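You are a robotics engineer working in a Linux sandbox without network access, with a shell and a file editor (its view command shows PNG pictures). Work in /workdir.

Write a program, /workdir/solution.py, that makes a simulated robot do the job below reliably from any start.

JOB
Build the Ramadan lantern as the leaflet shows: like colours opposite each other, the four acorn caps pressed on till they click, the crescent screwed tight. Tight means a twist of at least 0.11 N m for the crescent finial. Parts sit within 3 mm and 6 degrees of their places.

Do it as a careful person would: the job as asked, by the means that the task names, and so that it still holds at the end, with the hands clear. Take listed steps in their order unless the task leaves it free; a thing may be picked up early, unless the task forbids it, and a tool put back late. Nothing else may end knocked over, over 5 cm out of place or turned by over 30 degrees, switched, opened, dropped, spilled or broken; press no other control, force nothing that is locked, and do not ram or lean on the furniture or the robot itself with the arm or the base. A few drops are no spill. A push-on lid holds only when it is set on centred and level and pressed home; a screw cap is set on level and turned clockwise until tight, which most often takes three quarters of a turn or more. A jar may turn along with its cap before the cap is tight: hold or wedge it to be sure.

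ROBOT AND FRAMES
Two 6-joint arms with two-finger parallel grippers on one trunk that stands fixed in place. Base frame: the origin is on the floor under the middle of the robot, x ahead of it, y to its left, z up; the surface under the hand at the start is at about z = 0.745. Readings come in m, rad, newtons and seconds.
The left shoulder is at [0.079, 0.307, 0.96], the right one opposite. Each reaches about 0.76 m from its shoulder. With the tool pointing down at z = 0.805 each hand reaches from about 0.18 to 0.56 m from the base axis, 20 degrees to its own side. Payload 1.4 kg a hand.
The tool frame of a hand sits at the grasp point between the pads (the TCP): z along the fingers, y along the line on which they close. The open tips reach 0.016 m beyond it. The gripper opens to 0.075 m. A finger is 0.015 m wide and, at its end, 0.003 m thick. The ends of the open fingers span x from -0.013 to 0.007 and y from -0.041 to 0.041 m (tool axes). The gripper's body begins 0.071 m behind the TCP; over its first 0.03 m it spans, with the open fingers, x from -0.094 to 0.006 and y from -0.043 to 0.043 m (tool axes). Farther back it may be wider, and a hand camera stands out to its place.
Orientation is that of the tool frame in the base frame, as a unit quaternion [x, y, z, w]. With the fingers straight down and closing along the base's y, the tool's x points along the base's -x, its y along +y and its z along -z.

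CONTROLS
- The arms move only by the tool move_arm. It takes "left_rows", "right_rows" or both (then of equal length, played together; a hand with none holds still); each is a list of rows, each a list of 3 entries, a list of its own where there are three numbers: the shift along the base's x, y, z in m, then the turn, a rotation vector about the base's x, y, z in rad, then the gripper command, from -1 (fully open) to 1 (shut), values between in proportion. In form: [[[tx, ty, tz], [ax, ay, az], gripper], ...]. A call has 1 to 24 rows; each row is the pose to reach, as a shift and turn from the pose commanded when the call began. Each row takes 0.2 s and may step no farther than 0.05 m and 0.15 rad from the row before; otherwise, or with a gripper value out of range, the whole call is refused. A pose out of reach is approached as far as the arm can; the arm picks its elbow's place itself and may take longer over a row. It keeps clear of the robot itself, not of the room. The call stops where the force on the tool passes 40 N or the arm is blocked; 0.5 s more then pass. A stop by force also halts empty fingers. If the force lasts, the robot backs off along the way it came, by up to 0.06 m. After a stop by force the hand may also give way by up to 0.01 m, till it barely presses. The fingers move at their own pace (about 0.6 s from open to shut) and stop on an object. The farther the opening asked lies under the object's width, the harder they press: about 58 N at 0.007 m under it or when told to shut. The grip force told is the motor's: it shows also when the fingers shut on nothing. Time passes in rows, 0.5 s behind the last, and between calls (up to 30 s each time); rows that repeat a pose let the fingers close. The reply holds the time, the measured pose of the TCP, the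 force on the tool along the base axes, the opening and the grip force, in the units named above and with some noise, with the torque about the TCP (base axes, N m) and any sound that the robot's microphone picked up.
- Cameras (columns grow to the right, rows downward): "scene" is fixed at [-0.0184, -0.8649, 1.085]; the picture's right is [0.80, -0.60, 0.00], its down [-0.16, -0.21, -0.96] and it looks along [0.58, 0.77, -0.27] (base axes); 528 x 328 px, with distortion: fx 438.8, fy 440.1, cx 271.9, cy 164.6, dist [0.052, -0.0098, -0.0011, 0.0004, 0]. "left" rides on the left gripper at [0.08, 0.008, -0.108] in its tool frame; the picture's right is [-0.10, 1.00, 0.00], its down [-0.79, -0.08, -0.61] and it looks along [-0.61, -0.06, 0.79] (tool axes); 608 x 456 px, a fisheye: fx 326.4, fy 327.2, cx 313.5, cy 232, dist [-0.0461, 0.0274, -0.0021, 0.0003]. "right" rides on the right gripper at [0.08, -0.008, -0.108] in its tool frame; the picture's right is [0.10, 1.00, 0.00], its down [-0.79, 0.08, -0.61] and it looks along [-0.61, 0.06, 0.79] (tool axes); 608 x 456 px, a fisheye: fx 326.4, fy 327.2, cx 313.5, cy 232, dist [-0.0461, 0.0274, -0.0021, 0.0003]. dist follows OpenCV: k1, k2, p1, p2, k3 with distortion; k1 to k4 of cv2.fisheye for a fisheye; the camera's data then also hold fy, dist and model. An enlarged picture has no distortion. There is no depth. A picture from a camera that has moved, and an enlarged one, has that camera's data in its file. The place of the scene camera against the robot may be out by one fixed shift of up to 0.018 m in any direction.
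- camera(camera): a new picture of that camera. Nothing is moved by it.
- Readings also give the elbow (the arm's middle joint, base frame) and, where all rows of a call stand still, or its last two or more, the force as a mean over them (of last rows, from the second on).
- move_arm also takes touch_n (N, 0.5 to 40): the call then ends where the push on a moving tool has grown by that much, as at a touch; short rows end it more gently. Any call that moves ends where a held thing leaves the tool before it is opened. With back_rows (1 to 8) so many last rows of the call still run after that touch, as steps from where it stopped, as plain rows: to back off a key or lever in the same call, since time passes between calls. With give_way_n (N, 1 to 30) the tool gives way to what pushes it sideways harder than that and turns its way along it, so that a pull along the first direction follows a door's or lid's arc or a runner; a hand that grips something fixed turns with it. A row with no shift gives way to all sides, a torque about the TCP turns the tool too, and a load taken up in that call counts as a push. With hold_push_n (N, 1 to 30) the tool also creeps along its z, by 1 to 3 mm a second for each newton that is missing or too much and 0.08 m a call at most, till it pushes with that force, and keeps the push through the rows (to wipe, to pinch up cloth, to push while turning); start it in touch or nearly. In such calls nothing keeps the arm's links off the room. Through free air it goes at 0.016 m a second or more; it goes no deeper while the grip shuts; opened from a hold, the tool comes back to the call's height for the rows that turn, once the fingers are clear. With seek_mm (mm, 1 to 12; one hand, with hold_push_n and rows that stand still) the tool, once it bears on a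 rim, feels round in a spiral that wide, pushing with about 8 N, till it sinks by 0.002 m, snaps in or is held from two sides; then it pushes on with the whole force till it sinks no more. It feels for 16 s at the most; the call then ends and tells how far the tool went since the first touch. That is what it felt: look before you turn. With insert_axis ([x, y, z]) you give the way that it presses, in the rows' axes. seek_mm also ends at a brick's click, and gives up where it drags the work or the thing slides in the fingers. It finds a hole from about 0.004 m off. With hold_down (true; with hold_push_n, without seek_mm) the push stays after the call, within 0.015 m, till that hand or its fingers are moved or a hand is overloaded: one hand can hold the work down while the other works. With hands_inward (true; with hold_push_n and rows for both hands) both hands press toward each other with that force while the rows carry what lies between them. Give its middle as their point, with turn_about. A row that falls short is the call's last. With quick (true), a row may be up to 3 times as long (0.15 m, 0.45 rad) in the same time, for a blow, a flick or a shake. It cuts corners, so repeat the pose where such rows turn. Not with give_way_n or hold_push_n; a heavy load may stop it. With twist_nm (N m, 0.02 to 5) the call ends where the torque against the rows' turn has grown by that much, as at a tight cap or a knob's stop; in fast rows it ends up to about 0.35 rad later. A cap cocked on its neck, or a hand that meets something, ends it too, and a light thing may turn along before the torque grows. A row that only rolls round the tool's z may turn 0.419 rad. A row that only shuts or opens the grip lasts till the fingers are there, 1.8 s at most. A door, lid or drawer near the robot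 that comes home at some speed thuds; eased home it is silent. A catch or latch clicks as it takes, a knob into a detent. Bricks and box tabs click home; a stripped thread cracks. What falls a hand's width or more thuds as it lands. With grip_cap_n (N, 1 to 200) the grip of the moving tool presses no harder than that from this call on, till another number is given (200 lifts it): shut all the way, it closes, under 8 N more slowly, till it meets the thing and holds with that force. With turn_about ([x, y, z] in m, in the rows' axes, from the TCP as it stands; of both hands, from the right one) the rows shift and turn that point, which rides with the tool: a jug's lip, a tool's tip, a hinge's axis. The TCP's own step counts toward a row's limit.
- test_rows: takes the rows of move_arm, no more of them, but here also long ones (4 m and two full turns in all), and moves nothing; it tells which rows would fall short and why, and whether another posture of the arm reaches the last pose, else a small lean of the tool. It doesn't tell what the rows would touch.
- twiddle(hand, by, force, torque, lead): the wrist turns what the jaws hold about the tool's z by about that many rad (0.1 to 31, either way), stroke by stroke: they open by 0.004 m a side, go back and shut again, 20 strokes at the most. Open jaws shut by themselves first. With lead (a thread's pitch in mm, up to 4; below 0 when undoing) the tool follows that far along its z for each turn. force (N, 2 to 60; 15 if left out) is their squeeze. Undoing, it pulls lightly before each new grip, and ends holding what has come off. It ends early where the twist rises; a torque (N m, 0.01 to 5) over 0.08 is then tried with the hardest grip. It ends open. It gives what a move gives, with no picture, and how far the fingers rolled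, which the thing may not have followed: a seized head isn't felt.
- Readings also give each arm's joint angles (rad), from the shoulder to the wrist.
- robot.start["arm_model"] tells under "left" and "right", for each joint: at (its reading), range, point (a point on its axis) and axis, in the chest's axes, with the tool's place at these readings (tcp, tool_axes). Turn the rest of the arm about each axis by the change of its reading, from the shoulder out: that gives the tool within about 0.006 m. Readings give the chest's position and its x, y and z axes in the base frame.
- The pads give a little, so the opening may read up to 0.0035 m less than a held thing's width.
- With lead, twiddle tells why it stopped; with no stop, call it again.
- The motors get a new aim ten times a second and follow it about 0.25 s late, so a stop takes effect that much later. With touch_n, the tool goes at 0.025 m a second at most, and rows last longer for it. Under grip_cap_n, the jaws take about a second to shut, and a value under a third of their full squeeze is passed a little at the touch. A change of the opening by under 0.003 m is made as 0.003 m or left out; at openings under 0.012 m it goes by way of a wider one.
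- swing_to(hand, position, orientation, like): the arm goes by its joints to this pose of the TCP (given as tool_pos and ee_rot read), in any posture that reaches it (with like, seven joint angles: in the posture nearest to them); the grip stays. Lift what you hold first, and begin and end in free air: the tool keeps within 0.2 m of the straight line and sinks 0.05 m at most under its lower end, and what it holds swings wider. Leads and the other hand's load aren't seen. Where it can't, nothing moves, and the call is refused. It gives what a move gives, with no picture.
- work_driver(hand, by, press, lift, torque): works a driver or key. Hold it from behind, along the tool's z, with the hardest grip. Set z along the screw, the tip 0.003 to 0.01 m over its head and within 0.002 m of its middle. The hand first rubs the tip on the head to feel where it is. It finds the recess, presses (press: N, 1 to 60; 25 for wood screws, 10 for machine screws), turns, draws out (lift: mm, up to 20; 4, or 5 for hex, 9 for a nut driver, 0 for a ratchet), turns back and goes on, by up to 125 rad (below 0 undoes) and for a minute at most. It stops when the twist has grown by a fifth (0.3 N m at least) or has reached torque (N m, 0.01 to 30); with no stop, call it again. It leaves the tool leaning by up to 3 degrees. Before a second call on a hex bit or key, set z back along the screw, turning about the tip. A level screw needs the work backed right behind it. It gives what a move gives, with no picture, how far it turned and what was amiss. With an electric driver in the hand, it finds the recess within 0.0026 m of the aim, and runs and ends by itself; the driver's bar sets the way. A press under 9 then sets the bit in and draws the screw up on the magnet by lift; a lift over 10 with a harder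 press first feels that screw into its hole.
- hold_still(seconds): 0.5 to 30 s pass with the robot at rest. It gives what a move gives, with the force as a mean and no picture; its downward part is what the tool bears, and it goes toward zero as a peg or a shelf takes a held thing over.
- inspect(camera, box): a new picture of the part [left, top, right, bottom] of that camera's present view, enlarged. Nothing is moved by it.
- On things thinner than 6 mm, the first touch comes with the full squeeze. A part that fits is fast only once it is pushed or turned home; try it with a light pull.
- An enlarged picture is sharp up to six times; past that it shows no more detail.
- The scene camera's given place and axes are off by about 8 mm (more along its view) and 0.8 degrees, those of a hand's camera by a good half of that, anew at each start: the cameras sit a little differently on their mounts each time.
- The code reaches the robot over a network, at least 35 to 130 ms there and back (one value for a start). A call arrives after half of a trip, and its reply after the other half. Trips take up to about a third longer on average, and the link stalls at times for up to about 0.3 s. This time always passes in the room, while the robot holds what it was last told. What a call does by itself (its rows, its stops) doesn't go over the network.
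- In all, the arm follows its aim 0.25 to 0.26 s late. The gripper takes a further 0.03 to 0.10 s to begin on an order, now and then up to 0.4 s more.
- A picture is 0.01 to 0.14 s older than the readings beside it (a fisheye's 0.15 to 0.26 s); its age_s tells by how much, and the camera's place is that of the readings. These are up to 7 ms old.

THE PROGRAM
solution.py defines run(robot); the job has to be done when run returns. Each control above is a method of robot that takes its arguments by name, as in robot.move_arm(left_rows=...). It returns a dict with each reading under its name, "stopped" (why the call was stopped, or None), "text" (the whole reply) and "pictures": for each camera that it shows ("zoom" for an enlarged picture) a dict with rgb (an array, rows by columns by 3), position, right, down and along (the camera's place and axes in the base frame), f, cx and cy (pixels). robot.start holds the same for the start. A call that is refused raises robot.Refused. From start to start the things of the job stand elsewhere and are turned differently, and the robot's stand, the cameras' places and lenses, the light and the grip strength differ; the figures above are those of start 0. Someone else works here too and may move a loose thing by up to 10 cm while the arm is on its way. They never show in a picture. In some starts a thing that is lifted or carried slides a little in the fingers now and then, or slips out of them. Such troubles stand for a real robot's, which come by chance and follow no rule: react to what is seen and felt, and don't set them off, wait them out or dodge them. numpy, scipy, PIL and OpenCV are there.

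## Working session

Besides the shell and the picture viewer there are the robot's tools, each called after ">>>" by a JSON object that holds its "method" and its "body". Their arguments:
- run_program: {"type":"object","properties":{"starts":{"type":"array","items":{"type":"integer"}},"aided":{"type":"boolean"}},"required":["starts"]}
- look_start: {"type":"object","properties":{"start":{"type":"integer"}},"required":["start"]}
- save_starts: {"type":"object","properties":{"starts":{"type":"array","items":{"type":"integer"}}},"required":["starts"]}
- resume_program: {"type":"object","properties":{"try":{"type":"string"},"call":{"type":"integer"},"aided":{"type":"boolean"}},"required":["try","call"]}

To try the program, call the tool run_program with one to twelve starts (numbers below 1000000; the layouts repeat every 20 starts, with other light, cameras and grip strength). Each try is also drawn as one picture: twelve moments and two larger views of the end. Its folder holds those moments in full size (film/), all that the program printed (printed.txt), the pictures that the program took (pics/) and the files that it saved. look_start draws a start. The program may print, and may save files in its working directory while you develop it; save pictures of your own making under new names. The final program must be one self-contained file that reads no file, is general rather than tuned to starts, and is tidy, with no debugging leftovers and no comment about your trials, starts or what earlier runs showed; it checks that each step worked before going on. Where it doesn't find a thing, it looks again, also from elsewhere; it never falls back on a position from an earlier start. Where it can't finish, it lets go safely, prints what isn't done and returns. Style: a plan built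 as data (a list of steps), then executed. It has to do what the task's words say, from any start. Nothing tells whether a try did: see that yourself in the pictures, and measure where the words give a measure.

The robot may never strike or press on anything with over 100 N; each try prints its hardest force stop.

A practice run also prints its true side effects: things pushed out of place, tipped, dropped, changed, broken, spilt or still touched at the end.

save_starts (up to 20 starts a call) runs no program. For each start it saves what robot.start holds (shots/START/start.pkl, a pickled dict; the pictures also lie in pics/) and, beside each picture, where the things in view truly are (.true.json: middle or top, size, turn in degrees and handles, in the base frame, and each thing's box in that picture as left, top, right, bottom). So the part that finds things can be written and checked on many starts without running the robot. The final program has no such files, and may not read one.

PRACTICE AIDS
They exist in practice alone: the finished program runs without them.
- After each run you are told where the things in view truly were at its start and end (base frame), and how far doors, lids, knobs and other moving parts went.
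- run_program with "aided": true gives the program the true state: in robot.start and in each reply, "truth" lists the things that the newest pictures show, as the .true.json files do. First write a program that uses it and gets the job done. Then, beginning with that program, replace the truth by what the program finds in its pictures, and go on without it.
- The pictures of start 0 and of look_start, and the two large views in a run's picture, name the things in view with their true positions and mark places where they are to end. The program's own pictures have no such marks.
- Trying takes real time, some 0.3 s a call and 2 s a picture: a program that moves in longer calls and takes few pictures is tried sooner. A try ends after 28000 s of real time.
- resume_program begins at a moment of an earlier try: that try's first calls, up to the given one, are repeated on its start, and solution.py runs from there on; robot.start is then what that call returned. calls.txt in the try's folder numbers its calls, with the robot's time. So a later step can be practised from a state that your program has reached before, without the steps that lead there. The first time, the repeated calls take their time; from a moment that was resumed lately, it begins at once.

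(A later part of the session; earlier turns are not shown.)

View /tmp/m_inner.png

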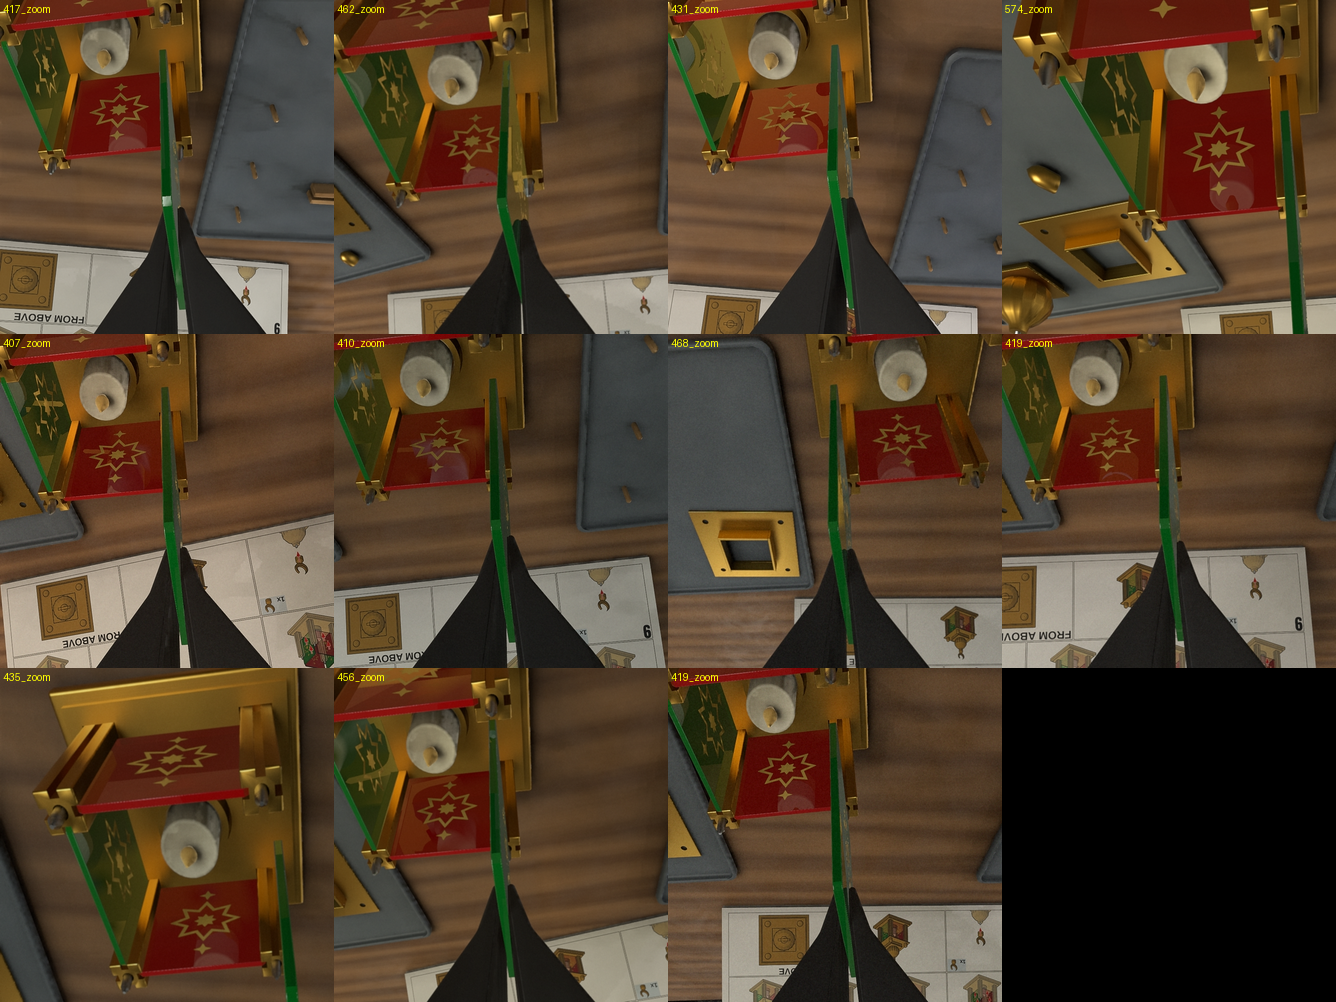

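View /tmp/m_end.png

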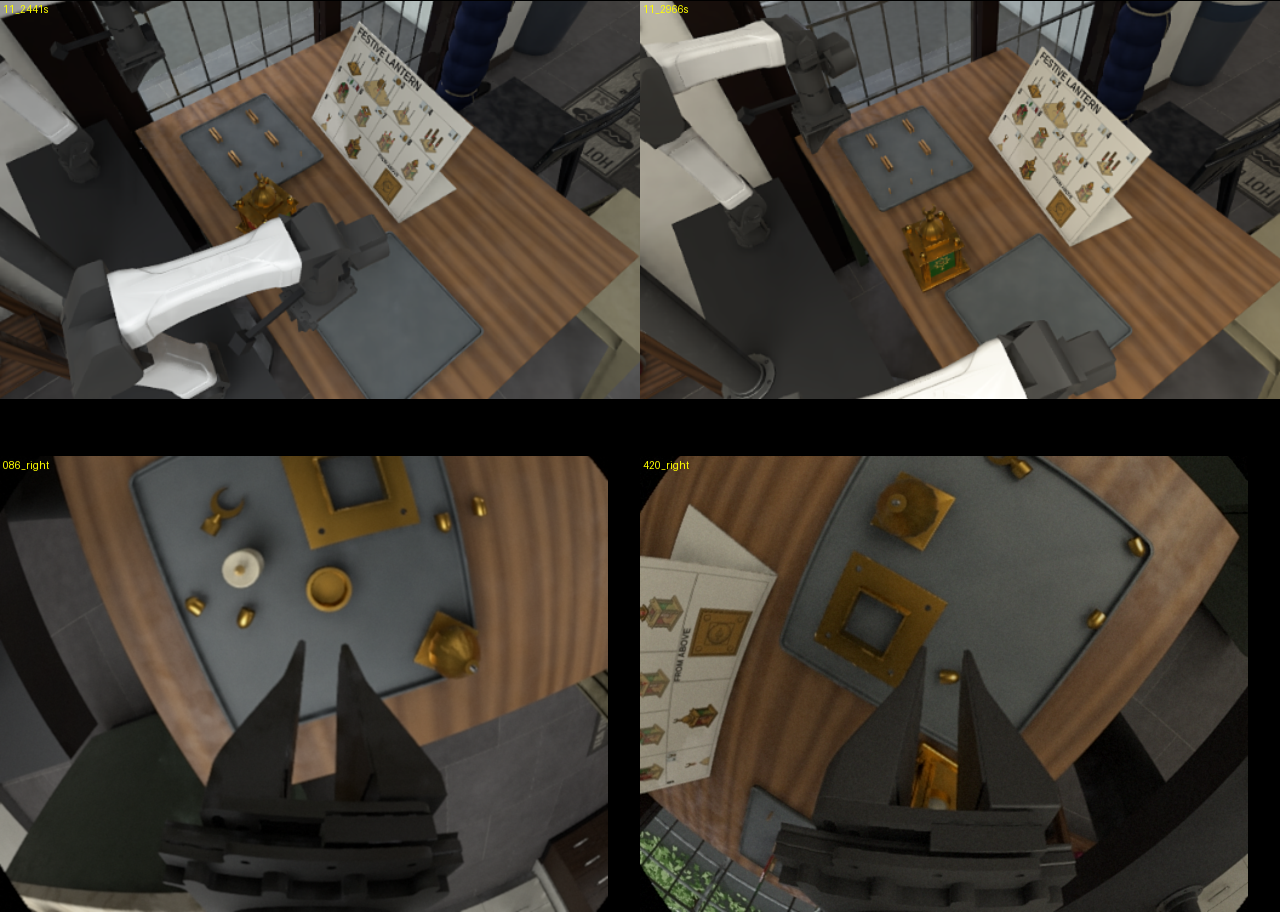

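```bash
cd /workdir && wc -l src/* && grep -n "left the tool" runs/043_start146/calls.txt | cut -c1-300; head -c 1500 runs/043_start146/calls.txt
```

```text
   102 src/00_head.py
   105 src/10_kin.py
   306 src/20_shapes.py
   209 src/30_vision.py
   197 src/40_arm.py
    46 src/50_calib.py
   169 src/55_survey.py
   138 src/57_kinds.py
   141 src/60_room.py
   365 src/70_bench.py
   303 src/80_hands.py
   333 src/85_build.py
    41 src/90_plan.py
  2455 total
1 0.8 s swing_to
2 1.5 s swing_to
3 3.1 s move_arm
4 5.0 s move_arm
5 5.1 s camera
6 6.7 s move_arm
7 6.7 s camera
8 10.5 s move_arm
9 10.6 s camera
10 12.9 s move_arm
11 13.0 s camera
12 14.8 s move_arm
13 14.8 s camera
14 18.0 s move_arm
15 18.0 s camera
16 20.0 s move_arm
17 21.2 s move_arm
18 21.2 s camera
19 22.8 s move_arm
20 22.9 s camera
21 26.6 s move_arm
22 26.7 s camera
23 29.1 s move_arm
24 29.1 s camera
25 30.9 s move_arm
26 30.9 s camera
27 34.1 s move_arm
28 34.2 s camera
29 36.8 s move_arm
30 36.8 s inspect
31 43.6 s move_arm
32 43.7 s camera
33 49.0 s move_arm
34 50.2 s move_arm
35 50.2 s camera
36 52.8 s move_arm
37 52.9 s camera
38 55.8 s move_arm
39 55.9 s camera
40 59.1 s move_arm
41 59.1 s inspect
42 65.0 s move_arm
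43 66.5 s move_arm
44 66.6 s inspect
45 69.3 s move_arm
46 69.3 s inspect
47 71.4 s move_arm
48 71.4 s inspect
49 74.6 s move_arm
50 74.7 s inspect
51 78.9 s move_arm
52 78.9 s inspect
53 80.7 s move_arm
54 80.8 s inspect
55 82.8 s move_arm
56 82.8 s inspect
57 85.6 s move_arm
58 85.7 s inspect
59 87.7 s move_arm
60 87.7 s inspect
61 91.0 s move_arm
62 94.1 s move_arm
63 94.2 s camera
64 99.6 s move_arm
65 100.5 s move_arm
66 100.6 s camera
67 105.0 s move_arm
68 105.1 s camera
69 107.9 s move_arm
70 107.9 s camera
71 111.1 s move_arm
72 111.1 s inspect
73 117.1 s move_arm
74 118.2 s move_arm
75 118.3 s inspect
76 121.8 s move_arm
77 121.9 s inspect
78 125.2 s move_arm
79 125.2 s inspect
80 130.6 s move_arm
81 130.7 s inspect
82 132.9 s move_# Notes (dev)
```

```bash
cd /workdir && grep -n "^def \|^class \|^    def " solution.py | cut -c1-140
```

```text
26:class Trouble(Exception):
30:class Lost(Trouble):
34:class NoWay(Trouble):
40:def unit(vectors):
45:def shift(x=0.0, y=0.0, z=0.0):
53:def turn(axis, angle):
64:def inverse(pose):
68:def apply(pose, points):
72:def nudged(pose, change):
80:def difference(pose, origin):
86:def between(start, end, count):
92:def tool_frame(heading, tilt=0.0, lean=0.0):
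97:def yaw_of(pose):
101:def wrapped(angle, period=2 * np.pi):
118:def joint_frames(joints):
127:def solve_joints(tool):
144:def joint_room(joints):
150:def gravity_torques(joints):
161:def strain_for(joints, force, point):
169:class ArmModel:
181:    def __init__(self, shoulder, nominal_mount, errors=USUAL):
186:    def with_errors(self, errors):
189:    def joint_errors(self, joints, strain=0.0):
194:    def tool(self, joints, strain=0.0):
198:    def frames(self, joints):
202:    def joints(self, tool):
207:    def room(self, tool):
214:class Shape:
217:    def __init__(self, spacing=2.0):
223:    def dots(self, start, end):
229:    def crease(self, start, end, normal, other):
236:    def outline(self, polygon, z, up=1):
242:    def circle(self, radius, z, up=1, centre=(0, 0), rim=False):
252:    def block(self, points):
258:    def slab(self, polygon, low, high):
261:    def prism(self, polygon, low, high, convex=True):
273:    def turned(self, profile, centre=(0, 0)):
283:    def domed(self, radius, low, high, power):
291:    def add(self, other, pose=np.eye(4)):
301:    def corners(self):
304:    def distance(self, points):
308:    def hides(self, points, eye):
318:    def edges(self, eye):
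339:    def skin(self):
355:def square(half, centre=(0, 0)):
359:def rectangle(x0, x1, y0, y1):
363:def ring(radius, count):
368:def quarter_turns(points):
378:def base_shape():
386:def holder_shape():
391:def candle_shape():
396:def pillar_shape(half=7.8, groove=2.0, core=5.1):
406:def pane_shape(half=34.2, height=88.4, cut=1.8):
414:def top_shape(half=53.8, thick=3.0, collar=27.9, mouth=25.4):
427:def cap_shape():
433:def dome_shape():
441:def crescent_shape(middle=32.0, outer=15.0, bite=36.5, inner=11.5, thick=2.5):
456:def tray_shape(half_x, half_y):
465:def leaflet_shape(half=210.0, height=297.0, lean=28.0):
480:def finger_shape(side):
488:def palm_shape():
499:def fingers_shape(gap):
506:def pinched_width(shape, pose):
513:def gripper_shape(gap, camera=True):
526:def camera_pose(shot):
532:class Picture:
535:    def __init__(self, shot, model, joints, strain, gap, wood=USUAL_WOOD):
541:    def place(self, model):
546:    def features(self):
551:    def measure_wood(self):
558:    def materials(self):
567:    def project(self, points):
580:    def contains(self, pixels, margin=3):
583:    def edges(self, shape, pose, others=()):
599:    def slopes(self, points, normals, pivot):
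605:    def contrasts(self, pixels, normals, reach):
614:    def plausible(self, pixels, normals, reach, outline, colour):
621:    def tinted(self, shape, pose, others, colour):
628:class Fit:
636:    def merit(self):
640:def spread(across, up, tip, yaw):
645:def spread_about(frame, pose, millimetres, degrees):
652:def edge_peaks(contrasts):
662:def edge_shares(slopes):
670:def search_edges(weights, shares, slopes, offset, scale, random):
691:def fit_once(picture, shape, pose, guess, root, others, colour, scales, random):
718:def fit_shape(picture, shape, guess, root, others=(), colour=None, tries=3):
739:class Arm:
742:    def __init__(self, robot, name):
762:    def nominal(self, joints):
766:    def note(self, reply):
778:    def tool(self):
782:    def aim(self):
787:    def shape(self):
793:    def take_command(self):
805:    def play(self, commands, **options):
827:    def follow(self, postures, push=NO_PUSH, swing=0.0):
835:    def travel(self, postures, speed=1.0):
847:    def shake_through(self, poses, rest=0, push=None):
862:    def glide(self, goal, step=5 * MM, rest=7, push=NO_PUSH):
869:    def settle(self, goal, within=1.0 * MM, step=8 * MM):
881:    def twist(self, poses, torque):
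892:    def relax(self):
897:    def set_gap(self, gap, rows=1):
901:    def look(self, points=None):
919:    def viewpoint(self, target, distance, heading, tilt, lean=0.0, above=10 * DEG):
925:    def bearing(self, point):
935:class Calibration:
938:    def __init__(self, arm, base):
944:    def model(self, values):
947:    def misses(self, joints, strains, seen):
955:    def doubts(self, joints):
961:    def add(self, picture, fit):
985:class Table:
994:    def rims(self):
997:    def holds(self, points, margin=0.0):
1001:    def floor(self, points, margin=0.0):
1009:class Survey:
1012:    def __init__(self, pictures, table=None):
1022:    def blank(picture, labels, shape, pose, margin):
1030:    def blank_room(self):
1039:    def explain(self, shape, pose):
1044:    def votes(self, height, cell, colours, contrary):
1060:    def map_table(self):
1084:    def find(self, kind, count, least=0.22):
1123:def fit_rectangle(outline):
1125:    def misses(values):
1133:def stencil(shape, rest):
1152:class Grip:
1161:    def opening(self):
1164:    def closed_on(self, width):
1170:    def fingers(self):
1174:def grips(contact, width, pad, tilts, best=0, across=0, cost=0.0):
1180:def oblique_grips(shape, orientation, contact, angles):
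1199:class Kind:
1215:    def centre(self):
1219:    def flat(self):
1222:    def middle(self, pose):
1225:    def ways_to_rest(self, place, yaw=0.0):
1231:    def rests_oddly(self, pose):
1234:    def alike(self, pose):
1244:def resting(shape, orientation):
1251:def part(name, colour, shape, period, count, spacing, orientations, all_grips, weight, **traits):
1300:class Obstacles:
1303:    def __init__(self, table, bodies):
1309:    def within(self, low, high):
1314:    def headroom(self, body, tool):
1318:    def clearance(self, body, tool):
1329:    def arm_clearance(self, arm, joints):
1340:    def room(self, arm, body, joints):
1346:def rise(arm, joints, height):
1357:def find_way(arm, body, goal, obstacles):
1382:class Hold:
1390:    def tool(self):
1394:def lifts(height):
1399:def best_hold(arm, grip, poses, moves, obstacles, slack=0.0, bias=0.0):
1425:def best_pair(takes, gives):
1446:class Thing:
1451:    def middle(self):
1455:def high_pose(arm, x, out, inward, tilt, lean):
1460:def levelled(pose, height):
1464:def turned_like(base, model):
1469:def likeliest(picture, shape, guess, roots, others=(), colour=None, drops=(), felt=None):
1485:def fit_resting(picture, kind, guess, others, tries):
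1494:def about(point, rotation):
1499:def surroundings(shape, pose, margin):
1505:class Bench:
1508:    def __init__(self, robot):
1522:    def assembly(self):
1529:    def bodies(self, without=()):
1537:    def on_lantern(self, point):
1541:    def perched(self):
1545:    def shift_lantern(self, pose):
1551:    def other(self, arm):
1554:    def obstacles(self, arm, without=()):
1560:    def nearest_arm(self, point):
1564:    def avoiding(self, *bodies):
1574:    def move(self, arm, pose):
1584:    def go(self, arm, pose, gap=None):
1593:    def go_to_best(self, go, arm, postures, merits):
1601:    def park(self, arm):
1605:    def viewpoints(self, arm, target, distances, tilts, count, margin=25 * MM):
1617:    def glance(self, arm, pose):
1624:    def overview(self, arm, scatter=0.0):
1633:    def tray_views(self, arm):
1648:    def map_table(self, pictures):
1657:    def spot_lantern(self, survey):
1661:    def take_stock(self, survey):
1671:    def look_round(self):
1679:    def sight_turn(self, arm):
1690:    def calibrate(self, arm):
1709:    def square_up(self):
1719:    def get_bearings(self):
1743:    def examine(self, arm, kind, pose, others, anew=False):
1761:    def locate(self, thing):
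1773:    def locate_lantern(self, arm, guesses):
1783:    def sight_lantern(self, arm, focus=None, in_front=()):
1811:class Handler(Bench):
1816:    def holds(self, grips, poses, moves, without=(), among=None, slack=0.0):
1825:    def lift_for(self, thing):
1831:    def takes(self, thing, among=None, awkward=AWKWARD):
1850:    def free_spots(self, thing, arms):
1867:    def plan_detour(self, thing, takes, gives):
1883:    def grasp(self, thing, doubt, take):
1902:    def sidestep(self, arm, tool, fingers, obstacles):
1910:    def pick(self, thing, fit, take):
1923:    def clasp(self, hold, kind, height):
1935:    def unclasp(self, arm):
1940:    def reach_down(self, arm, tool, height, leeway):
1953:    def shut(self, arm, grip, kind):
1960:    def withdraw(self, arm):
1966:    def check_hold(self, arm):
1983:    def watch_hold(self, arm):
2006:    def carry(self, arm, poses, moves, height):
2016:    def feelers(self, tool):
2021:    def feel_down(self, arm, tool, rim, depth, tries=None):
2037:    def feel_support(self, arm, tool):
2044:    def release(self, arm):
2056:    def put_down(self, arm, poses):
2066:    def set_aside(self, arm):
2077:    def fetch(self, kind, poses, moves):
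2119:class Step:
2129:def drawn(pose, pulls):
2140:def unhandiness(poses):
2145:class Builder(Handler):
2149:    def holder(self):
2152:    def carry_out(self, step):
2173:    def look_for(self, step):
2180:    def stand_back(self):
2188:    def free_hands(self):
2203:    def look_over(self, step):
2208:    def plan_drag(self):
2231:    def slide_base(self, step):
2240:    def drag(self, take, pull):
2257:    def line_up(self, step, seats, twist=0.0):
2280:    def insert(self, step):
2295:    def perch(self, step):
2302:    def stands_on_pin(self, step):
2312:    def onto_pin(self, step, put_on):
2323:    def press_on(self, step):
2347:    def clicked(self):
2351:    def taken(self, seat):
2354:    def within_reach(self, step):
2360:    def screw_on(self, step):
2371:    def start_thread(self, step):
2387:    def stroke(self, pose):
2413:    def seated(self, step):
2422:    def check_seat(self, arm, step):
2434:    def book(self, step):
2441:def seat(x, y, z, yaw=0):
2465:def run(robot):
```

```bash
cd /workdir; cat src/57_kinds.py; sed -n 433,440p solution.py
```

```text
# ---------------------------------------------------------------------------- the parts

@dataclass(eq=False)
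class Grip:
    """The tool's pose in a part's frame, with the part's width there and how far out on the pads it lies."""
    pose: np.ndarray
    width: float
    pad: float
    cost: float = 0.0
    rough: bool = False      # the part may swivel in it, so it only serves to move the part to a better place

    @property
    def opening(self):
        return min(FULL_GAP, max(self.width + 13 * MM, 18 * MM))

    def closed_on(self, width):
        """Whether fingers that have shut to this width have the part between them."""
        least = self.width / 3 if self.rough else self.width - 3.5 * MM
        return max(least, EMPTY) < width < self.width + (8 if self.rough else 2.5) * MM

    @cached_property
    def fingers(self):
        return fingers_shape(self.opening)


def grips(contact, width, pad, tilts, best=0, across=0, cost=0.0):
    """Grips on one point of a part, from several tilts; the fingers close along its y, turned by across."""
    return [Grip(shift(*np.array(contact) * MM) @ tool_frame(across * DEG, tilt * DEG) @ shift(z=-pad * MM),
                 width * MM, pad * MM, cost + abs(tilt - best) / 100) for tilt in tilts]


def oblique_grips(shape, orientation, contact, angles):
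    """Rough grips on a small part that lies so, closing at these angles to its axis.

    Half of them are set back a little, for a part that lies against something.
    """
    found = []
    headings = {(half + sign * angle) % 360 for half in (0, 180) for sign in (1, -1) for angle in angles}
    for heading, setback in itertools.product(sorted(headings), (0, 3)):
        frame = shift(*np.array(contact) * MM) @ inverse(orientation) @ turn(Z, heading * DEG) @ shift(setback * MM)
        points = apply(inverse(frame), shape.skin)
        across = points[np.abs(points[:, X]) < 7 * MM, Y]
        for tilt in (-20, 0, 20, 40):
            pad = (11 + abs(tilt) / 16) * MM
            pose = frame @ shift(y=(across.min() + across.max()) / 2) @ tool_frame(0, tilt * DEG) @ shift(z=-pad)
            found.append(Grip(pose, np.ptp(across), pad, 0.6 + setback / 10, rough=True))
    return found


@dataclass(eq=False)
class Kind:
    """A kind of thing. It looks the same after a turn by period about its z (0: after any turn)."""
    name: str
    colour: int
    shape: Shape
    period: float
    count: int
    spacing: float
    rests: list
    grips: list = field(default_factory=list)
    weight: float = 0.0
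    reversible: bool = False
    usual_rests: int = 1     # so many of the rests, from the first on, are common
    rough_grips: list = field(default_factory=list)

    @cached_property
    def centre(self):
        return (self.shape.corners.min(0) + self.shape.corners.max(0)) / 2

    @cached_property
    def flat(self):
        return np.ptp(self.shape.corners, axis=0).min() < 4 * MM

    def middle(self, pose):
        return apply(pose, self.centre)

    def ways_to_rest(self, place, yaw=0.0):
        """The poses in which the thing can rest at a place, a twelfth of a turn apart."""
        spans = [max(self.period, 0.01) if rest[2, 2] > 0.99 else 2 * np.pi for rest in self.rests]
        return np.concatenate([shift(*place) @ turn(Z, yaw + wrapped(np.arange(0, span - 0.005, 30 * DEG), span)) @ rest
                               for rest, span in zip(self.rests, spans)])

    def rests_oddly(self, pose):
        return all(abs(pose[2, 2] - rest[2, 2]) > 0.5 for rest in self.rests[:self.usual_rests])

    def alike(self, pose):
        """The poses in which the thing fills the same room. Among those of a round one are the level ones."""
        if not self.period:
            pose = pose @ turn(Z, np.arctan2(pose[2, 1], pose[2, 0]))
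        poses = pose @ turn(Z, np.arange(0, 2 * np.pi - 0.01, self.period or 15 * DEG))
        if self.reversible:
            poses = np.concatenate([poses, poses @ shift(*2 * self.centre) @ turn(X, np.pi)])
        return poses


def resting(shape, orientation):
    """The pose in which a shape, turned so, lies on the plane z = 0 around the origin."""
    corners = apply(orientation, shape.corners)
    low, high = corners.min(0), corners.max(0)
    return shift(-(low[0] + high[0]) / 2, -(low[1] + high[1]) / 2, -low[2]) @ orientation


def part(name, colour, shape, period, count, spacing, orientations, all_grips, weight, **traits):
    rests = [resting(shape, each) for each in orientations]
    return Kind(name, colour, shape, period * DEG, count, spacing * MM, rests, all_grips, weight, **traits)


UPRIGHT, LYING, PROPPED = np.eye(4), turn(X, 90 * DEG), turn(X, 100 * DEG)
LEAFLET = Kind("leaflet", PALE, leaflet_shape(), 80 * DEG, 1, 0.2, [turn(Z, -40 * DEG)])   # it faces the robot
BASE = Kind("base", BRASS, base_shape(), np.pi / 2, 1, 0.1, [UPRIGHT],
            [grip for across in range(0, 360, 45) for grip in grips((ROD_OFFSET, ROD_OFFSET, 75), 4.8, 2, (0, 15, 30), across=across)])
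HOLDER = part("candle holder", BRASS, holder_shape(), 0, 1, 30, [UPRIGHT],
              grips((0, 0, 14.5), 40, 11.5, range(-30, 46, 5)), 0.7)
CANDLE = part("candle", PALE, candle_shape(), 0, 1, 25, [UPRIGHT, LYING],
              grips((0, 0, 37), 30, 8, range(-30, 71, 10)) + grips((0, 0, 25), 30, 8, (-105, -90, -75, 90, 105), cost=1), 0.35)
PILLAR = part("pillar", BRASS, pillar_shape(), 90, 4, 16, [UPRIGHT, LYING],
              grips((0, 0, 82), 15.6, 4, range(-20, 51, 10)) + grips((0, 0, 82), 15.6, 12, (65, 75, 85))
              + [grip for z in (47.5, 82) for grip in grips((0, 0, z), 15.6, 12, (-105, -90, -75, 90, 105), cost=1)], 1.4, reversible=True)
PANE_GRIPS = grips((0, 0, 76), 3, 5, range(10, 41, 5))   # less tilt would put a finger on a rod
RED_PANE = part("red pane", RED, pane_shape(), 180, 2, 40, [UPRIGHT, LYING], PANE_GRIPS, 0.3, reversible=True)
GREEN_PANE = part("green pane", GREEN, RED_PANE.shape, 180, 2, 40, [UPRIGHT, LYING], PANE_GRIPS, 0.3, reversible=True)
TOP = part("top plate", BRASS, top_shape(), 90, 1, 80, [UPRIGHT],
           grips((0, 0, 11.5), 55.8, 10.5, range(-20, 41, 10)), 0.8)
PRESSING_GRIPS = grips((0, 0, 9), 14.9, 12, range(-10, 31, 10))
SIDE_GRIPS = grips((0, 0, 9), 14.9, 12, range(60, 131, 5), best=70)
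CAP = part("acorn cap", BRASS, cap_shape(), 0, 4, 13, [LYING, UPRIGHT],
           PRESSING_GRIPS + SIDE_GRIPS + grips((0, 0, 9), 14.9, 12, range(-130, -49, 10), best=-55, cost=0.5)
           + grips((0, 0, 9), 14.9, 14.5, (-110, -90, -70, 70, 90, 110), cost=1), 0.1,
           rough_grips=oblique_grips(cap_shape(), LYING, (0, 0, 9), (0, 15, 45, 60, 75, 90)))   # held corner to corner, it would pop out
DOME = part("dome", BRASS, dome_shape(), 90, 1, 40, [UPRIGHT],
            grips((0, 0, 10), 58, 10, range(-20, 41, 10)), 0.8)
TURNING_GRIPS = [grips((0, 0, 22.5 + tilt / 15), 5, 14, [tilt])[0] for tilt in range(0, 71, 10)]
CRESCENT = part("crescent", BRASS, crescent_shape(), 180, 1, 25, [PROPPED, UPRIGHT],
                TURNING_GRIPS + grips((0, 0, 6), 16.9, 12, range(80, 141, 5), best=90, across=90)
                + grips((0, 0, 6), 16.9, 12, range(-130, -59, 5), best=-65, across=90, cost=0.3), 0.2, usual_rests=2,
                rough_grips=oblique_grips(crescent_shape(), PROPPED, (0, 0, 6), (45, 60, 75, 90)))
STANDS = {PILLAR: PEG, RED_PANE: RACK, GREEN_PANE: RACK}
LARGEST_FIRST = (TOP, DOME, RED_PANE, GREEN_PANE, PILLAR, HOLDER, CANDLE, CRESCENT, CAP)
def dome_shape():
    shape = Shape().prism(square(24.75), 0.5, 9).prism(square(29), 9, 11)
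    shape.turned([(19.5, 11), (23.4, 15.5), (26.2, 21.5), (26.2, 27.5), (24.6, 33.5), (22.1, 39.5), (18.4, 45.5), (9.6, 54.5)])
    shape.turned([(9.6, 54.5), (7.5, 59), (7.5, 65.4)]).slab(square(24), 0, 1)
    shape.spacing = 0.8
    return shape.circle(7.5, 65.4, rim=True).turned([(2.5, 65.4), (2.5, 72.3), (1.8, 73.2)]).circle(1.8, 73.2, rim=True)
```

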